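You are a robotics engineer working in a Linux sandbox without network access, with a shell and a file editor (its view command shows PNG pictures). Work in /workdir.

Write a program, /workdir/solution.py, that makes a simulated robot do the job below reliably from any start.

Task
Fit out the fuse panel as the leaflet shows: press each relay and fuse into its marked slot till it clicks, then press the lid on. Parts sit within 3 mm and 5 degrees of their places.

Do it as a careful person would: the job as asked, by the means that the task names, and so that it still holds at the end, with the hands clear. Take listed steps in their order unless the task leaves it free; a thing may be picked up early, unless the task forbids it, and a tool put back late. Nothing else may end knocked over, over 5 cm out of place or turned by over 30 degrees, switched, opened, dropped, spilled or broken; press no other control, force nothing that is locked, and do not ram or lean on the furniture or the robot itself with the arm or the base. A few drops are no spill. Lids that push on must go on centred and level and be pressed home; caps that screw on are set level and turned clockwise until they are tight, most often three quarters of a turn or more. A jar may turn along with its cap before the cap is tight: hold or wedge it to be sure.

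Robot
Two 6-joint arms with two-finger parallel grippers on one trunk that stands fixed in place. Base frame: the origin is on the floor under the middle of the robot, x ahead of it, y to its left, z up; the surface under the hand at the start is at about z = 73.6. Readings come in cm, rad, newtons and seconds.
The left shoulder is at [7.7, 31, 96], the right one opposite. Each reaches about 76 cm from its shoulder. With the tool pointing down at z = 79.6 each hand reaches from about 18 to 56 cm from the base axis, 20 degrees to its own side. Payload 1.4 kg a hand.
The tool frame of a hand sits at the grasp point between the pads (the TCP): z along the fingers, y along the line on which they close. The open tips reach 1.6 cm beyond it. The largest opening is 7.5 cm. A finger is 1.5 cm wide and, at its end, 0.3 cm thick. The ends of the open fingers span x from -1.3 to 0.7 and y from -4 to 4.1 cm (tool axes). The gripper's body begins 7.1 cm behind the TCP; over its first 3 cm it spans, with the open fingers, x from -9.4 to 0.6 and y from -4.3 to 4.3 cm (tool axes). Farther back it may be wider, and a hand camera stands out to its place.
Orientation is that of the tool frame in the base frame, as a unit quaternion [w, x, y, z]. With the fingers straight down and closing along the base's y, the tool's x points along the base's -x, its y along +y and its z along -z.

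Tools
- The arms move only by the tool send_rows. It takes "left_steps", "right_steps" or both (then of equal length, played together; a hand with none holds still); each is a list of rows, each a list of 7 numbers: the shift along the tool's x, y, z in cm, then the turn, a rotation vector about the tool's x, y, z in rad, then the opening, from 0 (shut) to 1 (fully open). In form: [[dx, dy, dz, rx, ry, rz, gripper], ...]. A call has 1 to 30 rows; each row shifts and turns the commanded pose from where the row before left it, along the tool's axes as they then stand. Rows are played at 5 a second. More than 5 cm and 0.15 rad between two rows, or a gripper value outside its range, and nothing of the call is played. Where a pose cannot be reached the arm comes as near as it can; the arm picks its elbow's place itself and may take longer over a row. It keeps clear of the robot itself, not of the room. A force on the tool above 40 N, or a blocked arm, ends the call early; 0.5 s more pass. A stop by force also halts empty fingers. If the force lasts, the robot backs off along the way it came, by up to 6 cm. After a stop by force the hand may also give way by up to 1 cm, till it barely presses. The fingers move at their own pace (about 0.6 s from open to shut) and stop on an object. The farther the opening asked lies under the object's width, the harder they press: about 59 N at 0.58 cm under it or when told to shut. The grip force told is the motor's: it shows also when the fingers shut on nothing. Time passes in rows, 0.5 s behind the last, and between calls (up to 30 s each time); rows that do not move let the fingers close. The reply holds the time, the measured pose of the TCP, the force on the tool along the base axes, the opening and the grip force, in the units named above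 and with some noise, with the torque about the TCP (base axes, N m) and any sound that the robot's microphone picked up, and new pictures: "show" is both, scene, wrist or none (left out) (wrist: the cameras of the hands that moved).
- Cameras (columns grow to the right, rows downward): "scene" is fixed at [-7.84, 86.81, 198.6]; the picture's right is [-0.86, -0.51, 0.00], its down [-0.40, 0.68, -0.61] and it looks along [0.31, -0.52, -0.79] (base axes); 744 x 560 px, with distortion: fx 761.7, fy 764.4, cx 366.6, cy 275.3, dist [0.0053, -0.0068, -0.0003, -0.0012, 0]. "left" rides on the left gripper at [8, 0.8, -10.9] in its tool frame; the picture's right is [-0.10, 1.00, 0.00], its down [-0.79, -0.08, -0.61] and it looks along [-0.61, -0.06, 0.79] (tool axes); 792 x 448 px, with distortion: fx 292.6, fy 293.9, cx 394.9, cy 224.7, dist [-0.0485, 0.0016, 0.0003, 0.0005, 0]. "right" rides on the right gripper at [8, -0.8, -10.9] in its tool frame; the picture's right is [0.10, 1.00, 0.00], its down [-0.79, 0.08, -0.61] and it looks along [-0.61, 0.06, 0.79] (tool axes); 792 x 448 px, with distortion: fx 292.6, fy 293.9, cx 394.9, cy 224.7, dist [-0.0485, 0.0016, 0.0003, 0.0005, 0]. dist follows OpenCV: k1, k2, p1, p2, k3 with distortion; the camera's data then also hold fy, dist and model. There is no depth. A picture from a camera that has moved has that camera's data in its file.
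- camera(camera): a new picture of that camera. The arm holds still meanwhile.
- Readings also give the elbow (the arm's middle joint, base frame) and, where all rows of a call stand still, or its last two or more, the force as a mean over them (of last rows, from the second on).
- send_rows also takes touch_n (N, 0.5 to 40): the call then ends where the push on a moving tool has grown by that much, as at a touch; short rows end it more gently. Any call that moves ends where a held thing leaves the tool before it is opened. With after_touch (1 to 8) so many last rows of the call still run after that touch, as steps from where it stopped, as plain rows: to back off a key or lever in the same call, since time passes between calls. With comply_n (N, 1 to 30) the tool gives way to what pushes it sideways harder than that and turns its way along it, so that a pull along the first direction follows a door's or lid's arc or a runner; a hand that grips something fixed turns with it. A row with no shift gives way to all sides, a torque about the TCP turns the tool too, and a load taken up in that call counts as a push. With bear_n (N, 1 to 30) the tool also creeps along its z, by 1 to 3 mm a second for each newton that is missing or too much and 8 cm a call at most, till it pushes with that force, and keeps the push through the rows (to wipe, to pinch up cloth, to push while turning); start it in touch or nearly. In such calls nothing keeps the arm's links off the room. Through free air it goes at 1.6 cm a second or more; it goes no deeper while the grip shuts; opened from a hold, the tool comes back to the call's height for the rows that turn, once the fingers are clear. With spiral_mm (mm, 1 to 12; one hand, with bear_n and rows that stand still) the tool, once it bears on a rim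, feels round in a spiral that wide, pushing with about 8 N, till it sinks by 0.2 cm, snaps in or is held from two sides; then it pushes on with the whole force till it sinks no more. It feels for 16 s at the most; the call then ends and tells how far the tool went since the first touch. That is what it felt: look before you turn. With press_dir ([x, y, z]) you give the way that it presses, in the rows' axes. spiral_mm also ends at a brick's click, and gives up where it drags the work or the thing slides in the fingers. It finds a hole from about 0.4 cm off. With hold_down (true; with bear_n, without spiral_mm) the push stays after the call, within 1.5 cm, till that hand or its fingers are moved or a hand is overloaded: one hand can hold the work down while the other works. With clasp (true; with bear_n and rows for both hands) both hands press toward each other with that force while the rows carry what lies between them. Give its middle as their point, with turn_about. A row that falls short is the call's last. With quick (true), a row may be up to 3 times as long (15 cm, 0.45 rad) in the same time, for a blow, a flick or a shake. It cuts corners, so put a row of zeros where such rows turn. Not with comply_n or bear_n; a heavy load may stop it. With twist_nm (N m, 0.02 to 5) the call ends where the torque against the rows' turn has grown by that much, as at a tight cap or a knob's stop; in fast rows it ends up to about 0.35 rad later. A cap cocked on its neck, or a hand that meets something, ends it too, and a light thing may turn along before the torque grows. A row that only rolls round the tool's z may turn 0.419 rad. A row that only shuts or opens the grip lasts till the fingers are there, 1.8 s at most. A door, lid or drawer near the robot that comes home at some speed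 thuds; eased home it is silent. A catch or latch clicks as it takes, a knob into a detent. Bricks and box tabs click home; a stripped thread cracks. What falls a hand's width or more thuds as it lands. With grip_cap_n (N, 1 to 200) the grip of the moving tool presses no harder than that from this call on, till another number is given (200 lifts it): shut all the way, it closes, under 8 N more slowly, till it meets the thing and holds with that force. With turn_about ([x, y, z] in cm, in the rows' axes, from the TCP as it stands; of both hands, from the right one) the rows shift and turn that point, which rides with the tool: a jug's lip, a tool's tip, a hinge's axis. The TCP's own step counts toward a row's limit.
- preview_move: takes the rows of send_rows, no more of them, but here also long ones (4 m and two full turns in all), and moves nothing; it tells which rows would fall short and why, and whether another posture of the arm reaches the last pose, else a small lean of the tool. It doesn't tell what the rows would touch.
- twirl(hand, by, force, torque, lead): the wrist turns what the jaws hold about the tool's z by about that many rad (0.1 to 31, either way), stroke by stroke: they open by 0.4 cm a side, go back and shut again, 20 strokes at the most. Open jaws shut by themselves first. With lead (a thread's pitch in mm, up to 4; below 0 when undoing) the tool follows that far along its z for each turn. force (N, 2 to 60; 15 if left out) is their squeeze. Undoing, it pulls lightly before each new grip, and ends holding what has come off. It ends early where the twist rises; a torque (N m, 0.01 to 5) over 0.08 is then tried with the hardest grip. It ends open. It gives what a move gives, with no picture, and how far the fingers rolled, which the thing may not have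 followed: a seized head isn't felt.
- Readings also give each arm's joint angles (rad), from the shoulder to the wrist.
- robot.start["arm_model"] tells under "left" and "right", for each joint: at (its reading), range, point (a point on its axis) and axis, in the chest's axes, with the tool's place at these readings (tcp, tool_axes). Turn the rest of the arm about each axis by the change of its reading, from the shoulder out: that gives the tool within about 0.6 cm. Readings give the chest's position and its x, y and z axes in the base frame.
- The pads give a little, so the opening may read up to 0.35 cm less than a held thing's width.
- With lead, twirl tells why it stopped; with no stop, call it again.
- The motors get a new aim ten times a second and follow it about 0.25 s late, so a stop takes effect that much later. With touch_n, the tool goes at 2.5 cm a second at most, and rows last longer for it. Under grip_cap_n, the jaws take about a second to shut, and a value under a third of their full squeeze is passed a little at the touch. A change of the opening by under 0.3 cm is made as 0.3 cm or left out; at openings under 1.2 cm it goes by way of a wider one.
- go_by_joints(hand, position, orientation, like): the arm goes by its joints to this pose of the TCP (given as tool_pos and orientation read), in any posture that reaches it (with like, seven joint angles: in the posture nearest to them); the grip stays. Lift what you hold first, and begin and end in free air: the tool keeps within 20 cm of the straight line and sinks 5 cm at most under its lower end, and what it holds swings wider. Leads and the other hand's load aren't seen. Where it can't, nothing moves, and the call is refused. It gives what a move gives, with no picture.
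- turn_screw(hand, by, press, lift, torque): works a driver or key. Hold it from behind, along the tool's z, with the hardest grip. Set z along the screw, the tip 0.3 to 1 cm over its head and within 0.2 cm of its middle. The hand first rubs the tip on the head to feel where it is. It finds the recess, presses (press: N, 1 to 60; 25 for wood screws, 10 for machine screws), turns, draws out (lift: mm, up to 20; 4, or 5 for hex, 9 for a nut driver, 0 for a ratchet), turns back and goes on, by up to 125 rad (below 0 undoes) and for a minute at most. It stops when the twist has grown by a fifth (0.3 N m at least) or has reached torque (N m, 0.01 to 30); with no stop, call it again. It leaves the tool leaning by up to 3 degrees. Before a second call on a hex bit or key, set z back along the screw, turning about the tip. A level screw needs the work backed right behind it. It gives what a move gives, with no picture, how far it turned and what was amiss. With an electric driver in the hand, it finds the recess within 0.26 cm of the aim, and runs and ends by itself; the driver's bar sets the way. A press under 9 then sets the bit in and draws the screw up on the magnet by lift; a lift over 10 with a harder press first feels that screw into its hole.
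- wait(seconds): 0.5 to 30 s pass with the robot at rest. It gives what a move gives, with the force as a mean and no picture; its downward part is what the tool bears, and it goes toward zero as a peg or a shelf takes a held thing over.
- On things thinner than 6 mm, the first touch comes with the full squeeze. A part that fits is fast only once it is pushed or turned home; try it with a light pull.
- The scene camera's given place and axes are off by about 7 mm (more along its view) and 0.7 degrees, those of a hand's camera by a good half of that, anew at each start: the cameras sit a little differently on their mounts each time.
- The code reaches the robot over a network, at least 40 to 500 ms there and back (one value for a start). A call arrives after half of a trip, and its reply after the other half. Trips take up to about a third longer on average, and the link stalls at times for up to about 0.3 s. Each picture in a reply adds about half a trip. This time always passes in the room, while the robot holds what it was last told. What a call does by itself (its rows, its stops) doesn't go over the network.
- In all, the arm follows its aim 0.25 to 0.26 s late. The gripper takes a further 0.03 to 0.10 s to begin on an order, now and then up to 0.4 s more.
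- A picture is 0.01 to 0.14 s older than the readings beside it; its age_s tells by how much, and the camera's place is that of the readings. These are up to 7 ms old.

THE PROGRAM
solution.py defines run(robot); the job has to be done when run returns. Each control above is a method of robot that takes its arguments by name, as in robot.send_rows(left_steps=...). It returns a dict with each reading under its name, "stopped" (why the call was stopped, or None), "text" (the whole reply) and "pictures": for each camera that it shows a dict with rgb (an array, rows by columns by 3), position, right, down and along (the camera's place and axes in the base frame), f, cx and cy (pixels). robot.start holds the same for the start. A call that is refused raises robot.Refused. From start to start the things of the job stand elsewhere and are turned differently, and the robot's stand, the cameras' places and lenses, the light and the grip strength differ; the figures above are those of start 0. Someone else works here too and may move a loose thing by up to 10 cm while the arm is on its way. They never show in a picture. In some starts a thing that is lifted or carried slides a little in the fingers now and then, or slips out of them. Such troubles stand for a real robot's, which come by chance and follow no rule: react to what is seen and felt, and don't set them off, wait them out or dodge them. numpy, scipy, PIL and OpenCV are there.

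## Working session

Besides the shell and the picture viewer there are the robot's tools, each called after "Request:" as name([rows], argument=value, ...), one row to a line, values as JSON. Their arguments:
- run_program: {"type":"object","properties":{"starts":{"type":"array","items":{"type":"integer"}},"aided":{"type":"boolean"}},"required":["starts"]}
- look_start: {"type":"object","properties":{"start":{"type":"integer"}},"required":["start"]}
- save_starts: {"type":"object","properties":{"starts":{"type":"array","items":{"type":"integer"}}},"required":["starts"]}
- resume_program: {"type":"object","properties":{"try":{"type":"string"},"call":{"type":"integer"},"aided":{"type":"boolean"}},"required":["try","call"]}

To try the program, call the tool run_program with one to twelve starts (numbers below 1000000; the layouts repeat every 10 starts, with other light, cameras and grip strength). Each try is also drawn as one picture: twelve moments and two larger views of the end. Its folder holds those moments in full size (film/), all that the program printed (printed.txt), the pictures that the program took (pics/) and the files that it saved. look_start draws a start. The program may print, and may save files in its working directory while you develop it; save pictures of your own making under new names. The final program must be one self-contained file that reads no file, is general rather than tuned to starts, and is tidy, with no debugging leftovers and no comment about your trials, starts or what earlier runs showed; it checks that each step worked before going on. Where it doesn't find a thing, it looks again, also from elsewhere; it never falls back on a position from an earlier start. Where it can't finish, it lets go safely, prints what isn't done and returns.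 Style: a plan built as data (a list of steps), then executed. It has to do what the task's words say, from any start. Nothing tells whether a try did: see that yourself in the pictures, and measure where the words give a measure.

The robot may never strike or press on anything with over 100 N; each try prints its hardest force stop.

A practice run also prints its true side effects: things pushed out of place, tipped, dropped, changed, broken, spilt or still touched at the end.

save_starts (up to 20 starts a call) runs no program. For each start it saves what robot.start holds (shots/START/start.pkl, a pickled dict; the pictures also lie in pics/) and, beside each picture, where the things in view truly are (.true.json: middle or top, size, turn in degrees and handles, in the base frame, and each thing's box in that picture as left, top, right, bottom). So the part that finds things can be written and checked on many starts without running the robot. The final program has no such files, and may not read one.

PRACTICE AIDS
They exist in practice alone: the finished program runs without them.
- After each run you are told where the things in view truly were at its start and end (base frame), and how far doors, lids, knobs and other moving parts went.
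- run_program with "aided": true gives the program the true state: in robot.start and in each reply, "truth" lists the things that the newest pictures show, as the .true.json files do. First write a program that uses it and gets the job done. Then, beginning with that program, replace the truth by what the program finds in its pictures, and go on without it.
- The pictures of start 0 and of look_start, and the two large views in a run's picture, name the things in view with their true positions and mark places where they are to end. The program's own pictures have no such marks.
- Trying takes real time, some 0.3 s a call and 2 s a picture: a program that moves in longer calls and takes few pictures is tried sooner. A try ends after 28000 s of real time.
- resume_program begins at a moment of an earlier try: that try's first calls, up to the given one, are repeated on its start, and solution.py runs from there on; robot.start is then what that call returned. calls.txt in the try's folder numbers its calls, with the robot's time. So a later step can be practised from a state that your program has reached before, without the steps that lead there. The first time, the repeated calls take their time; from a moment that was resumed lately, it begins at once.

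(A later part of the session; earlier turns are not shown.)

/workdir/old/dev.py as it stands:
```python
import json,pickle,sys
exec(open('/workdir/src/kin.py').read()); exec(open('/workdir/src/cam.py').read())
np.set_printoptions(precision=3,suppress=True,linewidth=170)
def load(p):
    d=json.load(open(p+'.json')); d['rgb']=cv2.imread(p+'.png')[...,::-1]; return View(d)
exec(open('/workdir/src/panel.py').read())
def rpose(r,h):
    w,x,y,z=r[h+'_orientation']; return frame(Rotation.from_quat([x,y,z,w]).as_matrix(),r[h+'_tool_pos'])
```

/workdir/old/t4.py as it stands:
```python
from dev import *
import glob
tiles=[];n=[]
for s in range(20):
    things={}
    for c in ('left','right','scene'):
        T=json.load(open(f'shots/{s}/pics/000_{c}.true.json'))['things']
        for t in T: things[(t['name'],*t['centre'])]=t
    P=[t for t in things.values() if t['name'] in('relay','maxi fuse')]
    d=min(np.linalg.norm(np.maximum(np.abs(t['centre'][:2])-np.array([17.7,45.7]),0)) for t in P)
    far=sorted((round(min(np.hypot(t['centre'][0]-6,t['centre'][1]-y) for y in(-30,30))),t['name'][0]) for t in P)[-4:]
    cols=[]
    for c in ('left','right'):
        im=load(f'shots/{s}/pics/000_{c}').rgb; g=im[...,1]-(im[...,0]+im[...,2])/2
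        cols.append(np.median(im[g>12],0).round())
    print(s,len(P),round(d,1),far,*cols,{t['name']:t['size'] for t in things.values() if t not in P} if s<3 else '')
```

```bash
cd /workdir && cat src/90_handling.py src/94_fitting.py src/99_run.py
```

```text
# ---------------------------------------------------------------- handling

DRAG_SLIP = 0.055
LID_WEIGHT = 2.0


class Handler(Planner):
    """Picks things up, puts them down and drags them."""

    def hover(self, arm, pose, height):
        """Goes to that height over the tool pose, and gives the view from there."""
        goal = self.bench.over(pose, height)
        self.travel(arm, arm.kin.solve(goal), still=1, show="wrist")
        view = arm.look()
        arm.anchor()
        if length(difference(goal, arm.pose)[:3]) > (5 if arm.load and arm.load.shape is LID else 2.5):
            raise Setback(f"something holds the {arm.name} arm back")
        return view

    def approach(self, move, opening, height):
        move.arm.opening = opening
        self.confirm(move.thing, self.hover(move.arm, move.thing.pose @ move.grasp, height))

    def settle(self, arm, pose, tolerance, tries=3):
        """Corrects the tool's place till it is within the tolerance along each of its axes."""
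        for _ in range(tries):
            if np.all(np.abs(difference(pose, arm.pose)[:3]) < tolerance):
                break
            arm.slide(pose, 0.3)

    def rise(self, arm, height=5.0):
        """Lifts the hand as far as it can reach, up to that height. Tells whether it has come free."""
        poses = self.bench.over(arm.pose, np.linspace(height, 1, 5))
        goal = poses[np.argmax(arm.margin(arm.kin.solve(poses)) > 0.01)]
        arm.slide(goal)
        if length(difference(goal, arm.pose)[:3]) > 1.5:
            arm.anchor()
        return length(difference(goal, arm.pose)[:3]) < 2.5

    def grip(self, move):
        """Shuts the fingers on the thing and notes how it sits between them. Close looks help only from above."""
        arm, thing, shape = move.arm, move.thing, move.thing.shape
        from_above = (thing.pose @ move.grasp)[2, 0] > -0.5
        self.approach(move, grip_width(shape) + finger_room(thing), shape.hover)
        arm.slide(raised(thing.pose @ move.grasp, 1.4), still=1, show="wrist" if from_above else "none")
        if from_above:
            self.refine(thing, arm.look(), 0.45)
        self.settle(arm, thing.pose @ move.grasp, [0.17, 0.25, 0.2])
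        off, thing.lost = difference(thing.pose @ move.grasp, arm.pose), True
        if length(off[:3]) > 0.6:
            raise Setback(f"something keeps the fingers from the {thing.kind}")
        arm.set_opening(0, show="wrist")
        if not -0.4 < arm.width - grip_width(shape, move.grasp) < 0.08:
            thing.seated = False
            raise Setback(f"the fingers missed the {thing.kind}")
        view, hold = arm.look(), inverse(nudge(move.grasp, off * [1, 0, 1, 0, 1, 0]))
        if from_above and self.hidden(thing, view) == 0 and shape is not LID:
            pose, _ = snap(view, shape.grip, view.tool @ hold, level_spread(thing.pose, 0.15, 0.01), 0.3, held=True)
            hold = inverse(view.tool) @ pose
        arm.load, arm.hold, arm.imprint, thing.lost = thing, hold, Imprint(view, shape, hold), False
        return view

    def pull_out(self, arm):
        """Pulls harder and harder, till the held thing comes out of its seat."""
        thing, tool, point = arm.load, arm.pose, arm.hold[:3, 3]
        thing.seated = False
        for force in range(3, 30, 3):
            arm.ramp((arm.pushing(raised(tool, 0.3), force * UP, point), 3))
            if (arm.pose_under(force * UP, point) - tool)[2, 3] > 1:
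                return
        thing.seated = True
        self.let_go(arm, 0.6)
        raise Setback(f"the {thing.kind} is stuck")

    def pick(self, move):
        view = self.grip(move)
        if move.thing.seated:
            self.pull_out(move.arm)
        self.rise(move.arm, move.thing.shape.hover)
        if self.hidden(move.thing, view):
            move.arm.imprint = Imprint(move.arm.look(), move.thing.shape, move.arm.hold)

    def bring(self, arm, pose, height):
        """Carries the held thing to over that pose. Gives the view from there, and whether the thing has slid."""
        view = self.hover(arm, pose @ inverse(arm.hold), height)
        if abs(arm.width - arm.imprint.width) > 0.4:
            raise Setback(f"the {arm.load.kind} has slipped")
        slide = arm.imprint.slide(view)
        if slide is not None:
            arm.hold = slide @ arm.hold
            arm.imprint = Imprint(view, arm.load.shape, arm.hold)
        return view, slide is not None

    def let_go(self, arm, room=FINGER_ROOM):
        arm.load = None
        arm.set_opening(arm.width + room)
        self.rise(arm)

    def put_down(self, move):
        arm, thing, pose = move.arm, move.thing, move.goal
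        self.bring(arm, pose, thing.shape.hover - 2)
        tool = pose @ inverse(arm.hold)
        arm.slide(raised(tool, 0.4))
        arm.ramp((arm.pushing(tool, -1.5 * UP, arm.hold[:3, 3]), 4))
        thing.pose = shifted(pose, ((arm.pose @ arm.hold)[:3, 3] - pose[:3, 3]) * [1, 1, 0])
        self.let_go(arm)

    def carry(self, move):
        self.pick(move)
        self.put_down(move)

    def paces(self, arm, start, end, grasp):
        """Tool poses, one to a row, that take a thing along; slowly, as joints that trail their commands would lift the tips."""
        step, shares = difference(start, end), np.linspace(0, 1, 41)
        turns = np.abs(np.diff(arm.kin.solve(nudge(start, np.outer(shares, step)) @ grasp), axis=0)).max(axis=1)
        rows = np.append(0, np.cumsum(np.maximum(turns / 0.018, length(step[:3]) / 20)))
        return nudge(start, np.outer(np.interp([0, 0, 0.3, *np.arange(1, rows[-1] + 1)], rows, shares), step)) @ grasp

    def drag(self, move):
        arm, thing = move.arm, move.thing
        self.approach(move, 1.2 if abs((thing.pose @ move.grasp)[2, 1]) < 0.1 else 0.0, 3)
        tools, bearing = self.paces(arm, thing.pose, move.goal, move.grasp), 8 if thing.shape is LID else 4
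        self.settle(arm, raised(tools[0], 0.4), 0.2)
        arm.ramp((arm.pushing(tools[0], -0.7 * bearing * UP), 4))
        arm.stroke(tools, bearing * (0.3 * unit(move.goal[:3, 3] - thing.place) - UP))
        arm.ramp((arm.pushing(arm.pose_under(-bearing * UP), -2 * UP), 2))
        thing.pose = shifted(move.goal, (arm.pose - tools[-1] - DRAG_SLIP * (move.goal - thing.pose))[:3, 3] * [1, 1, 0])
        self.rise(arm, 3.5)
        thing.lost = thing.shape is LID
        if not thing.lost:
            arm.set_opening(FULL_OPENING - 2, show="wrist")
            self.confirm(thing, arm.look())

    def topple(self, move):
        self.approach(move, 0.0, 3)
        move.thing.lost = True
        for pose in move.thing.pose, move.goal:
            move.arm.slide(pose @ move.grasp, 0.2)
        self.rise(move.arm)

    def rake(self, move):
        """The lid is lowered with its weight borne, and then left to lie on the part while it is drawn back."""
        arm, part = move.arm, move.part
        self.pick(move)
        self.bring(arm, move.goal, LID.hover)
        tools = self.paces(arm, move.goal, shifted(move.goal, move.pull), inverse(arm.hold))
        part.pose, part.lost = shifted(part.pose, move.pull), True
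        arm.ramp(*((arm.pushing(raised(tools[0], height), LID_WEIGHT * UP, arm.hold[:3, 3]), 6) for height in (3, 0)))
        arm.stroke(tools, unit(move.pull) - 0.7 * UP)
        self.rise(arm, LID.hover)
        self.put_down(self.plan_put_down(arm))
# ---------------------------------------------------------------- fitting

BEATS = np.arange(25)
ZIGZAG = np.transpose([0.36 * np.sin(BEATS * np.pi / 12), 0.24 * np.sin(BEATS * np.pi / 3) * np.minimum(1, (25 - BEATS) / 6)])
STIR = np.sqrt(np.sin(np.pi * BEATS / 24.001))[:, None] * heading(1.05 * BEATS)[:, :2]
# Each rub: its shifts, and the side force for each cm of them that makes the soft joints follow against friction.
PART_RUBS = [(ZIGZAG, (1, 5)), (-ZIGZAG, (2.5, 6)), (0.35 * STIR, 4), (1.5 * ZIGZAG, (1, 5))]
LID_RUBS = [(0.5 * STIR, 0), (0.8 * STIR, 1), (1.1 * STIR, 1)]
# Each push: its force, how far the part is rocked, and how high above its seat the part may be after it.
PUSHES = [(8, 0, 1.05), (13, 0, 0.95), (18, 0, 0.85), (23, 0, 0.8), (22, 0.06, 0.8), (22, -0.06, 0.8)]


class Fitter(Handler):
    """Presses parts into their slots and the lid onto the panel."""

    def seen_seat(self, arm, view, seat):
        """The seat as the hand's own camera places it."""
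        clear = view.clear.copy()
        boxes = [apply(thing.pose, thing.shape.corners[0] * 1.1) for thing in self.bench.things if thing.seated]
        for box in (*boxes, *apply(view.tool @ arm.hold, arm.load.shape.corners + 0.1 * CORNERS)):
            fill_hull(clear, view.project(box), 0)
        local, share, information = self.marks.align(view, inverse(view.pose) @ self.panel.pose, clear)
        prior = np.diag(np.array([0.3, 0.3, 0.2, 0.005, 0.005, 0.005]) ** -2)
        off = np.linalg.solve(information + prior, information @ difference(self.panel.pose, view.pose @ local))
        if share < 0.5 or length(off[:3]) > 2:
            return seat
        return nudge(self.panel.pose, off) @ inverse(self.panel.pose) @ seat

    def rub(self, arm, seat, shifts, firmness):
        """Slides the held thing about on the mouth of its seat. Gives the seat as it lies if the thing has caught in it."""
        point = apply(arm.hold, arm.load.shape.points[:, 2].min() * UP)
        mouth = raised(seat, SEAT_DEPTH) @ inverse(arm.hold)
        self.settle(arm, raised(mouth, 0.4), [0.2, 0.1, 0.2], 2)
        arm.stroke(shifted(mouth, shifts @ seat[:3, :2].T), (shifts * firmness) @ seat[:3, :2].T - 2.5 * UP, point)
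        return shifted(seat, (apply(arm.pose_under(-2.5 * UP, point), point) - apply(mouth, point)) * [1, 1, 0])

    def bear_down(self, arm, seat, force):
        """Pushes the held thing toward the seat; gives how far it still is above it."""
        point = arm.hold[:3, 3]
        arm.ramp((arm.pushing(raised(seat, 0.6 * (force > 6)) @ inverse(arm.hold), -force * UP, point), 3))
        return apply(arm.pose_under(-force * UP, point), point)[2] - seat[2, 3]

    def press(self, arm, seat, strength=1.0):
        """Pushes harder and harder, as long as the held thing sinks, till it clicks. Tells whether it has gone in."""
        lid, heights = arm.load.shape is LID, []
        with suppress(Setback):
            for force, tilt, highest in PUSHES:
                place = nudge(seat, np.append([0, 0, 0], (0 if lid else tilt) * arm.hold[1, :3]))
                heights.append(self.bear_down(arm, place, strength * force))
                if arm.clicked or not -0.9 < heights[-1] < (0.7 if lid else highest):
                    break
        heights.append(self.bear_down(arm, place, 4))
        entered = heights[-1] < 1 and (arm.clicked or -0.9 < min(heights[-2:]) < (0.4 if lid else 0.8))
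        if entered:
            self.bear_down(arm, place, 0.5)
        return entered

    def leave_seated(self, arm, seat):
        thing = arm.load
        thing.pose, thing.seated = raised(seat, 0 if arm.clicked else 0.4), True
        try:
            self.let_go(arm, 0.6)
        finally:
            thing.clicked = arm.clicked

    def doubt(self, arm):
        """A thing that twice would not go in may be the wrong way round: a relay by a quarter turn."""
        thing = arm.load
        thing.doubts += 1
        if thing.doubts > 1 and thing.shape is RELAY:
            thing.pose, arm.hold = thing.pose @ level_pose(np.pi / 2), arm.hold @ level_pose(np.pi / 2)
        thing.lost = thing.doubts % 2 == 1

    def insert(self, arm, goal, view):
        """Feels the held thing into its seat and presses it. Tells whether it has gone in; then it is left there."""
        lid = arm.load.shape is LID
        seat = goal if lid else self.seen_seat(arm, view, goal)
        arm.clicked, arm.load.pushes, entered = False, 0, False
        try:
            entered = any(self.press(arm, self.rub(arm, seat, *rub)) for rub in (LID_RUBS if lid else PART_RUBS))
            if not entered and not self.rise(arm):
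                entered = self.bear_down(arm, seat, 0.5) < 1.5
        finally:
            if entered or arm.clicked:
                self.leave_seated(arm, goal)
        return not arm.load

    def fit(self, move):
        """A thing that has slid in the fingers would sit askew, so it is put down to be taken afresh."""
        arm, thing, from_slot = move.arm, move.thing, move.thing.seated
        self.pick(move)
        view, has_slid = self.bring(arm, move.goal, thing.shape.hover)
        thing.slides += has_slid
        if has_slid and thing.slides < 5 and not from_slot:
            self.put_down(self.plan_put_down(arm))
        elif not self.insert(arm, move.goal, view):
            if from_slot:
                self.insert(arm, thing.pose, self.bring(arm, thing.pose, thing.shape.hover)[0])
            else:
                self.doubt(arm)
            raise Setback(f"the {thing.kind} does not go in")

    def push(self, move):
        """Takes a thing that has gone in without a click afresh, and presses harder."""
        arm, thing = move.arm, move.thing
        arm.clicked = False
        self.grip(move)
        thing.pushes += 1
        seat = raised(move.goal, -0.4)
        try:
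            self.press(arm, shifted(seat, (arm.pose @ arm.hold - seat)[:3, 3] * [1, 1, 0]), 1.4)
        finally:
            self.leave_seated(arm, seat)
        if not thing.clicked:
            raise Setback(f"the {thing.kind} does not click")
# ---------------------------------------------------------------- the job

ATTEMPTS = 20
ELBOW_ROOM = 14.0
SLOTS = list(np.ndindex(3, 5))


def first_possible(moves, default=Move(np.inf)):
    return next((move for move in moves if np.isfinite(move.cost)), default)


class Worker(Fitter):
    """Does the steps of the job, planning anew after each move and each setback."""

    def __init__(self, robot):
        super().__init__(robot)
        self.upset = False

    def recover(self):
        """Gets the hands empty and off the work."""
        for arm in self.arms:
            thing = arm.load
            if arm.adrift:
                arm.anchor()
            if thing and arm.width < 0.5:
                thing.pose = shifted(thing.pose, (arm.pose[:3, 3] - thing.place) * [1, 1, 0])
                thing.lost, arm.load = True, None
            if arm.load:
                self.rise(arm)
                self.make(self.plan_put_down(arm))
            elif arm.pose[2, 3] < self.bench.level + 11:
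                self.let_go(arm, FINGER_ROOM * (arm.opening < arm.width - 0.3))
        self.upset = any(arm.adrift for arm in self.arms)

    def persist(self, next_move, attempts=ATTEMPTS):
        """Makes move after move, till there is no next one."""
        reason, self.failed = "it is out of sight or reach", {arm: [] for arm in self.arms}
        for _ in range(attempts):
            try:
                if self.upset:
                    self.recover()
                move = next_move()
                if move is None:
                    return
                if np.isinf(move.cost):
                    break
                self.make(move)
            except Setback as setback:
                self.upset, reason = True, setback
        raise Setback(reason)

    def make(self, move):
        """Makes the move. The posture in which it fails is shunned from then on."""
        start = move.thing.pose
        try:
            getattr(self, move.action)(move)
        except Setback:
            self.failed[move.arm].append(move.arm.kin.solve((move.goal if move.arm.load else start) @ move.grasp))
            raise

    def find_lost(self):
        for thing in self.loose():
            if thing.lost:
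                self.search(thing)

    def seat(self, row, column):
        return self.panel.pose @ frame(origin=slot_centre(row, column) + (FUSE if row else RELAY).half * UP)

    def plan_move(self, things, seat, direct=True):
        """The easiest move that brings one of the things nearer to the seat. Dragging is for want of a good grasp."""
        moves = [self.plan_carry(thing, seat, direct) for thing in things]
        if all(move.cost > 9 for move in moves):
            moves += [self.plan_topple(thing) if thing.on_edge else self.plan_drag(thing, seat) for thing in things if not thing.seated]
        return min(moves, key=lambda move: move.cost, default=Move(np.inf))

    def plan_rake(self, part, lid):
        """A part beyond the fingers' reach is drawn in with the lid, which may have to be taken anew first."""
        poses, pulls, costs = self.rakings(part, lid)
        if np.isinf(costs).all():
            return Move(np.inf)
        move = self.plan_move([lid], poses[costs.argmin()])
        return replace(move, action="rake", part=part, pull=pulls[costs.argmin()]) if move.action == "fit" else move

    def remedies(self, things, seat, direct=True):
        """Moves in the order of choice: of one of the things, of a part that hems them in, of the lid as a rake."""
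        yield self.plan_move(things, seat, direct)
        lying = [thing for thing in things if not thing.seated]
        for thing, other in product(lying, self.loose()):
            if other not in things and length(apply(other.pose, other.shape.points) - thing.place).min() < ELBOW_ROOM:
                yield self.plan_move([other], self.seat(1, 2), direct=False)
        for thing, lid in product(lying, self.loose("lid")):
            if thing.small and self.reach(thing.place) > 66:
                yield self.plan_rake(thing, lid)

    def plan_aside(self, thing):
        """A move that helps the thing to a handy place on the bench."""
        return first_possible(self.remedies([thing], self.seat(1, 2), direct=False))

    def gather(self):
        """Brings in the parts that could not be grasped where they lie once the panel is full, as far as it can."""
        full = Thing("parts", Shape(((0, 0, 1), (6, 10.5, 1.6))), self.panel.pose)

        def next_move():
            self.find_lost()
            self.bench.things.append(full)
            awkward = [thing for thing in self.loose() if thing.shape is not LID
                       and np.isinf(self.grasp_effort(thing.shape, thing.pose[None], self.bench.without(thing)).min())]
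            self.bench.things.remove(full)
            return first_possible(map(self.plan_aside, sorted(awkward, key=lambda thing: self.reach(thing.place))), None)

        with suppress(Setback):
            self.persist(next_move, 3 * ATTEMPTS)

    def occupant(self, kind, seat):
        return next((thing for thing in self.bench.things
                     if thing.seated and thing.shape is shape_of(kind) and length(thing.place - seat[:3, 3]) < PITCH / 2), None)

    def plan_rejection(self, thing):
        """A thing that will not click is taken out again. A pale relay may have been mistaken for the other kind."""
        thing.pushes = 0
        for other in self.loose():
            if {thing.kind, other.kind} == {"FAN", "MAIN"}:
                thing.kind, other.kind = other.kind, thing.kind
                break
        return self.plan_aside(thing)

    def plan_install(self, kind, seat, twin=None):
        """The next move toward filling the seat, if any.

        Where the hand has no room at the seat for a fuse as it comes off the bench, the fuse goes into the other
        slot of its rating first, and is taken from there anew.
        """
        thing = self.occupant(kind, seat)
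        if thing:
            return None if thing.clicked else self.plan_push(thing) if thing.pushes < 2 else self.plan_rejection(thing)
        self.find_lost()
        if not self.loose(kind):
            self.search(Thing(kind, shape_of(kind), self.panel.pose))
        things, blocker = self.loose(kind), self.blocker(shape_of(kind), seat)
        if blocker:
            return self.plan_aside(blocker)
        if things and twin is not None and np.all(self.outlook(things[0], seat, self.bench.without())[1][2:] > 9):
            return self.plan_install(kind, twin) or self.plan_carry(self.occupant(kind, twin), seat)
        return first_possible(self.remedies(things, seat))

    def fill_slot(self, row, column):
        """Also fills an earlier slot again that has given up its part for this one."""
        kind, seat = LEAFLET[row][column], self.seat(row, column)
        twin = next((slot for slot in SLOTS if LEAFLET[slot[0]][slot[1]] == kind and slot != (row, column)), None)
        self.persist(lambda: self.plan_install(kind, seat, twin and self.seat(*twin)))
        if twin and twin < (row, column):
            self.persist(lambda: self.plan_install(kind, self.seat(*twin)))

    def close_lid(self):
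        self.persist(lambda: self.plan_install("lid", raised(self.panel.pose, LID.half[2] - SEAT_DEPTH)))

    def withdraw(self):
        for arm in self.arms:
            self.persist(lambda: self.park(arm))


@dataclass(frozen=True)
class Step:
    """A step is begun only when all steps of the earlier stages are done, unless it is always due."""

    stage: int
    title: str
    action: callable
    arguments: tuple = ()
    always: bool = False


PLAN = [
    Step(0, "find the panel", Worker.find_panel),
    Step(1, "look over the bench", Worker.survey),
    Step(2, "learn the arms' errors", Worker.learn_errors),
    Step(3, "find the parts", Worker.take_stock),
    Step(4, "bring the parts within reach", Worker.gather),
    *(Step(5, f"fit {LEAFLET[row][column]} into slot {column + 1} of row {row + 1}", Worker.fill_slot, (row, column))
      for row, column in SLOTS),
    Step(6, "press the lid on", Worker.close_lid),
    Step(7, "take the hands away", Worker.withdraw, always=True),
]


def execute(worker, plan):
    """Does the steps stage by stage; one that fails gets a second go at the end of its stage. Gives what is left, and why."""
    undone = dict.fromkeys(plan, "an earlier step is not done")
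    for step in sorted(2 * plan, key=lambda step: step.stage):
        if step in undone and (step.always or all(other.stage >= step.stage for other in undone)):
            try:
                step.action(worker, *step.arguments)
                del undone[step]
            except Setback as setback:
                undone[step] = setback
    return undone


def run(robot):
    for step, reason in execute(Worker(robot), PLAN).items():
        print(f"Not done: {step.title} ({reason}).")
```

```bash
cd /workdir && cat src/zz_dev.py build.py t4.py brief.py lg.sh
```

```text
# ---- DEV
cv2.setNumThreads(1)
import pickle, time, traceback, functools, os, glob, io
np.set_printoptions(precision=2, suppress=True, linewidth=220)
LOGF = open('log.txt', 'w')
CALLS = []; VIEWS = []; MOVES = []; W = None; TRUTH = {}; QUIET = []; SETBACKS = []
DEG = np.array([1, 1, 1, 57.3, 57.3, 57.3])
def log(*a): print(f'[{len(CALLS)} {CALLS[-1][1].get("clock", 0) if CALLS else 0:.0f}s]', *a, file=LOGF, flush=True)
class Spy:
    def __init__(s, robot): s.r = robot; s.start = robot.start; s.Refused = robot.Refused
    def send_rows(s, **kw): return s.note(kw, s.r.send_rows(**kw))
    def go_by_joints(s, **kw): return s.note(kw, s.r.go_by_joints(**kw))
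    def note(s, kw, r):
        CALLS.append((kw, {k: v for k, v in r.items() if k not in ('pictures', 'text')}))
        extra = [l for l in r['text'].split('\n') if not l.startswith(('left_', 'right_', 'chest', 'clock', 'left joints', 'right joints', 'stops so far'))]
        if r['stopped'] or extra: log('  !!', r['stopped'], extra)
        if os.path.exists('/workdir/STOP') or r['clock'] > s.start['clock'] + float(OPT.get('cap', 2400)) or len(SETBACKS) > int(OPT.get('setbacks', 20)): raise KeyboardInterrupt
        return r
    def __getattr__(s, n): return getattr(s.r, n)
def hook(cls, name, pre=False):
    def deco(f):
        old = globals()[name] if cls is None else getattr(cls, name)
        def safe(*a, **k):
            try: f(*a, **k)
            except Exception: log('hook', traceback.format_exc())
        @functools.wraps(old)
        def new(*a, **k):
            if pre: safe(*a, **k)
            r = old(*a, **k)
            if not pre: safe(r, *a, **k)
            return r
        if cls is None: globals()[name] = new
        else: setattr(cls, name, new)
    return deco
after = hook
def before(cls, name): return hook(cls, name, True)
Thing.rest = property(lambda s: np.argmax(s.shape.rests[:, 2, :3] @ s.pose[2, :3]))
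SHAPES = [PANEL, FUSE, RELAY, LID, *STANDS]
def lean_of(T): return round(np.degrees(np.arctan2(-T[2, 0], -T[2, 2])))
def true_near(p):
    T = [t for t in CALLS[-1][1].get('truth', []) if t['name'] in ('relay', 'maxi fuse', 'fuse panel lid')]
    t = min(T, key=lambda t: length(np.array(t['centre']) - p), default=None)
    return t and (t['centre'], t['yaw'], t['tilt'])
@after(View, '__init__')
def _(r, v, picture, arm):
    v.call = len(CALLS)
    v.rec = dict(call=v.call, arm=arm.name, trail=v.trail, width=v.width, errors=arm.errors.copy(), load=arm.load and arm.load.kind, hold=arm.hold, snaps=[],
                 things=W and [(t.kind, SHAPES.index(t.shape), t.pose, t.seated) for t in W.bench.things])
    VIEWS.append(v.rec)
@after(None, 'snap')
def _(r, view, shape, guess, spread, reach=.45, held=False):
    if not W.views and not QUIET:
        view.rec['snaps'].append((next(i for i, s in enumerate(SHAPES) if any((b == shape).all() for b in s.boxes)), guess, spread, reach, held, *r))
        log('    snap', view.call, 'held' * held, difference(guess, r[0]) * DEG, f'{r[1]:.2f}')
@after(Arm, 'play')
def _(r, arm, commands, **k): MOVES.append((len(CALLS), arm.name, np.array(commands), arm.joints))
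@after(Observer, 'take_in')
def _(r, s, *a):
    off = np.array([difference(s.panel.pose, v.pose @ v.sighting[0]) for v in s.views if v.sighting]) * DEG
    log('calib', [sum(v.arm is a and bool(v.sighting) for v in s.views) for a in s.arms], s.panel.place, np.degrees(rotvec(s.panel.pose)[2:]), 'rms', np.sqrt((off ** 2).mean(0)))
@after(Finder, 'spot')
def _(r, s, t, *a, **k):
    QUIET.clear(); r.colour > .3 and log('  spot', t.kind, np.array([r.colour, r.overall, r.clarity]), r.pose[:3, 3], Thing('', t.shape, r.pose).rest)
@before(Finder, 'spot')
def _(*a): QUIET.append(1)
@before(Worker, 'make')
def _(s, m):
    if m.thing: log('MOVE', m.action, m.thing.kind, m.arm.name, f'{m.cost:.1f}', 'lean', lean_of(m.thing.pose @ m.grasp), lean_of(m.goal @ m.grasp), 'X' * int(abs(m.grasp[1, 1]) < .5), m.thing.place, m.goal[:3, 3], 'rest', m.thing.rest)
@after(Handler, 'settle')
def _(r, s, arm, pose, *a): log('    settled', difference(pose, arm.pose) * DEG)
@after(Handler, 'pick')
def _(r, s, m): log('  picked', m.arm.width, difference(inverse(m.grasp), m.arm.hold) * DEG)
@after(Fitter, 'seen_seat')
def _(r, s, arm, view, seat): log('  seat', difference(seat, r) * DEG)
@after(Fitter, 'rub')
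def _(r, s, arm, seat, *sh): log('  rub', difference(seat, r)[:2], true_near(seat[:3, 3]))
@after(Fitter, 'bear_down')
def _(r, s, arm, seat, force): log('  bear', force, f'{r:.2f}', difference(seat, arm.pose @ arm.hold) * DEG, arm.reply[arm.name + '_wrist_force'], true_near(seat[:3, 3]))
@after(Imprint, 'slide')
def _(r, s, view):
    view.rec['imprint'] = s.pivot
    if r is not None: log('  SLID', apply(r, s.pivot) - s.pivot, np.degrees(rotvec(r))[1:2])
@after(Setback, '__init__')
def _(r, e, *a): log('SETBACK', *a); SETBACKS.append(a)
NAMED = dict(PANEL=PANEL, FUSE=FUSE, RELAY=RELAY, LID=LID, S0=STANDS[0], S1=STANDS[1], **{k: v for k, v in globals().items() if isinstance(v, type) and v.__module__ == Arm.__module__})
class Saver(pickle.Pickler):
    def persistent_id(s, o):
        if isinstance(o, Spy): return 'robot'
        if isinstance(o, PanelPrint): return 'marks'
        if isinstance(o, (type, Shape)): return next((k for k, v in NAMED.items() if v is o), None)
class Loader(pickle.Unpickler):
    def persistent_load(s, k): return PanelPrint(LEAFLET) if k == 'marks' else NAMED[k]
def dump(robot): pickle.dump(dict(start=robot.start, calls=CALLS, views=VIEWS, moves=MOVES), open('log.pkl', 'wb'))
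def run(robot):
    global W
    t = time.time(); NAMED['robot'] = spy = Spy(robot); first = 0
    cache = f"/workdir/cache/{os.getcwd().split('start')[-1]}.pkl"
    try:
        if OPT.get('state') or (OPT.get('cache') and os.path.exists(cache)):
            first, W = Loader(open(OPT.get('state') or cache, 'rb')).load()
            if not OPT.get('state'):
                for a in W.arms: a.joints = a.command = a.kin.rest; a.take(robot.start); a.opening = FULL_OPENING
            if OPT.get('fresh'):
                for a in W.arms: a.take(robot.start); a.command = a.joints; a.opening = min(a.width, 7.5); a.anchor()
        else: W = Worker(spy)
        def wrap(i, step):
            def act(w, *a):
                if i >= 4: Saver(open(f'state{i}_{len(CALLS)}.pkl', 'wb')).dump((i, W)); dump(robot)
                log('STEP', i, step.title)
                try: getattr(W, step.action.__name__)(*a)
                except Setback as e: log('NOT DONE', step.title, e); raise
                if i == 3: Saver(open(cache, 'wb')).dump((4, W))
            return Step(step.stage, step.title, act, step.arguments, step.always)
        ex = 'experiment' in globals()
        plan = [wrap(i, s) for i, s in enumerate(PLAN) if i >= first and (i < 4 or not ex and i in eval(OPT.get('steps', 'range(99)')))]
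        for step, reason in execute(W, plan).items(): print(f"Not done: {step.title} ({reason}).")
        if ex: experiment(W)
    except BaseException: log(traceback.format_exc()); print(traceback.format_exc()[-400:])
    log('END real', round(time.time() - t), 'cpu', round(time.process_time()), 'MB', __import__('resource').getrusage(0).ru_maxrss >> 10)
    dump(robot)
import sys,glob
files=[f for f in sorted(glob.glob('/workdir/src/[0-9]*.py'))]+[a for a in sys.argv[1:] if a.endswith('.py')]
parts=[open(f).read().strip('\n') for f in files]
if 'dev' in sys.argv: parts+=['OPT = '+repr(dict(a.split('=') for a in sys.argv if '=' in a)),open('/workdir/src/zz_dev.py').read()]
s='\n\n\n'.join(parts)+'\n'
compile(s,'solution.py','exec'); open('/workdir/solution.py','w').write(s); print(len(s.splitlines()),'lines')
"""t4.py [starts]: dry run of the planner from cached states"""
from synth import *
from multiprocessing import Pool
cv2.setNumThreads(1)
def lean(T): return round(np.degrees(np.arctan2(-T[2,0],-T[2,2])))
def f(S):
    o=synth(int(S[1:])) if S[0]=='s' else state(f'cache/{S}.pkl'); o.choose_parking(); t0=time.time(); out=[]; n=[0]
    lost=[t.kind for t in o.bench.things if t.lost]
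    for t in o.bench.things: t.lost=False
    def make(m):
        s=f'{m.action[0]}{m.arm.name[0]}'; n[0]+=1
        if m.cost>(4 if m.action=='fit' else 7) or m.thing.shape is LID: s+=f'({lean(m.thing.pose@m.grasp)},{lean(m.goal@m.grasp)}|{m.cost:.0f})'
        if m.action=='drag': s+=f'[{min(length((m.thing.place-a.kin.base)[:2]) for a in o.arms):.0f} d{length(m.goal[:3,3]-m.thing.place):.0f} r{abs((m.goal@m.grasp)[2,1]):.1f}]'
        if m.action=='rake':
            s+=f'[{m.part.kind} {o.reach(m.part.place):.0f}>{o.reach(m.part.place+m.pull):.0f} sl{np.arcsin(abs(m.goal[2,1])):.2f}]'; m.part.pose=shifted(m.part.pose,m.pull); m.goal=m.thing.pose
        m.thing.pose=m.goal; m.thing.seated=m.thing.clicked=m.action=='fit'
        if len(s)>2: out.append(f'{k}:'+s)
    o.make=make; o.search=lambda t:None
    for k,s in list(enumerate(PLAN))[4:21]:
        try: s.action(o,*s.arguments)
        except Setback as e: out.append(f'{k}:FAIL')
    print(S,f'{time.time()-t0:.0f}s',__import__('resource').getrusage(0).ru_maxrss>>10,'MB',len(o.bench.things),lost,n[0],'moves',' '.join(out),flush=True)
with Pool(2) as p: p.map(f,sys.argv[1:] or sorted((f[6:-4] for f in glob.glob('cache/*.pkl')),key=lambda s:(s[-1],s)),1)
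"""brief.py run [starts]: one line per step"""
import sys,glob,re
for f in sorted(glob.glob(f'/workdir/runs/{sys.argv[1]}_start*/log.txt'),key=lambda f:int(f.split('start')[1].split('/')[0])):
    s=f.split('start')[1].split('/')[0]
    if sys.argv[2:] and s not in sys.argv[2:]: continue
    out=f'== {s}:'; last=None
    for l in open(f):
        m=re.match(r'\[(\d+) (\d+)s\] +(\S+) ?(.*)',l)
        if not m:
            if re.match(r'\w*(Error|Interrupt|Refused)',l): out+=' '+l.strip()[:100]
            continue
        c,t,k,r=m.groups()
        if k=='STEP' and int(r.split()[0])>3: out+=f' |{r.split()[0]}'
        if k=='MOVE': out+=' '+r[0]+('L' if 'left' in r else 'R')
        if k=='rub': out+='~'
        if k=='SLID': out+='(slid)'
        if k=='!!' and 'heard' in r: out+=''.join('*' if x=='snap' else f'({x})' for x in re.findall(r'heard: ([a-z, ]+)',r))
        if k=='SETBACK':
            r=r.replace('the ','')[:60]; out+=f' [{c} {r}]' if r!=last or not out.endswith((']','+')) else '+'; last=r
        if k=='NOT': out+=' NOTDONE'
        if k=='END': out+=f' END {t}s {r}'
    print(out[:2500])
#!/bin/bash
# lg.sh run_start from to
awk -v a=$2 -v b=$3 '{c=substr($1,2)+0} /^\[/ && c>=a && c<=b' /workdir/runs/$1/log.txt | sed 's/  */ /g; s/ [0-9]*s\]/]/' | cut -c1-${4:-150}
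```

```bash
cd /workdir && ls cache | tr '\n' ' '; time timeout 550 python3 t4.py 0 12 16 57 2>&1 | cut -c1-600
```

```text
0.pkl 1.pkl 11.pkl 12.pkl 14.pkl 15.pkl 16.pkl 18.pkl 19.pkl 2.pkl 20.pkl 21.pkl 22.pkl 25.pkl 28.pkl 3.pkl 30.pkl 38.pkl 4.pkl 43.pkl 45.pkl 5.pkl 57.pkl 6.pkl 64.pkl 7.pkl 79.pkl 8.pkl 80.pkl 83.pkl 9.pkl 0 48s 136 MB 19 [] 31 moves 20:fr(57,57|2)
16 59s 171 MB 19 [] 34 moves 4:dl[44 d14 r0.0] 4:dr(17,17|9)[63 d10 r0.6] 4:dl(20,20|9)[65 d7 r0.7] 4:dl(25,25|8)[68 d14 r0.7] 18:fl(-29,61|4) 20:fr(53,53|2)
12 109s 197 MB 19 ['50 A'] 54 moves 4:dl(20,20|17)[66 d10 r0.7] 4:dl(37,37|11)[57 d1 r0.0] 4:dl(29,29|18)[72 d4 r0.8] 4:dl(20,20|17)[68 d14 r0.7] 4:dl(20,20|17)[68 d7 r0.7] 4:dl(25,25|10)[69 d14 r0.7] 4:dl(29,29|17)[72 d14 r0.8] 4:dl(25,25|17)[69 d14 r0.7] 4:dl(25,25|9)[68 d14 r0.7] 4:cr(61,61|8) 4:rl(53,-37|3)[30 A 76>67 sl0.55] 4:dl(25,25|17)[67 d14 r0.7] 4:dl(25,25|16)[70 d14 r0.7] 4:dl(20,20|9)[68 d14 r0.7] 4:cl(42,42|6) 4:rr(61,-29|4)[60 A 79>67 sl0.55] 4:dr(20,20|17)[67 d14 r0.7] 4:dr(37,37|9)[63 d14 r0.0] 4:rl(53,-37|5)[50 A 81>67 sl0.30] 5:fl(53,53|5) 6:cr(42,42|10) 6:cr(-42,48|8) 7:cr
57 104s 203 MB 19 ['50 A'] 47 moves 4:dl(20,20|9)[66 d14 r0.7] 4:dl(25,25|9)[69 d14 r0.7] 4:dr(25,25|16)[73 d2 r0.7] 4:dr(20,20|12)[73 d3 r0.7] 4:dr(25,25|14)[71 d2 r0.7] 4:cr(64,64|11) 4:rl(53,-37|4)[50 A 75>66 sl0.55] 4:dl(20,20|10)[66 d7 r0.7] 6:cr(40,40|10) 6:cr(12,12|10) 6:cr(-37,53|8) 7:cr(22,22|11) 7:cr(-42,48|9) 7:cr(-42,48|7) 7:fl(-26,64|5) 8:cl(48,-42|8) 8:fr(-26,64|4) 9:cr(47,47|10) 9:cr(-40,50|7) 20:fl(61,61|4)
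real	3m31.784s
user	5m13.841s
sys	0m4.625s
```

```bash
cd /workdir && rm -f STOP && mkdir -p old/cache_oldmodel && mv cache/*.pkl old/cache_oldmodel/ && cp -r src old/src_ctx11 && df -h /workdir | tail -1 && python3 build.py dev cap=4500 setbacks=45
```

```text
/dev/vda        252G   18G   64G  22% /
2294 lines
```

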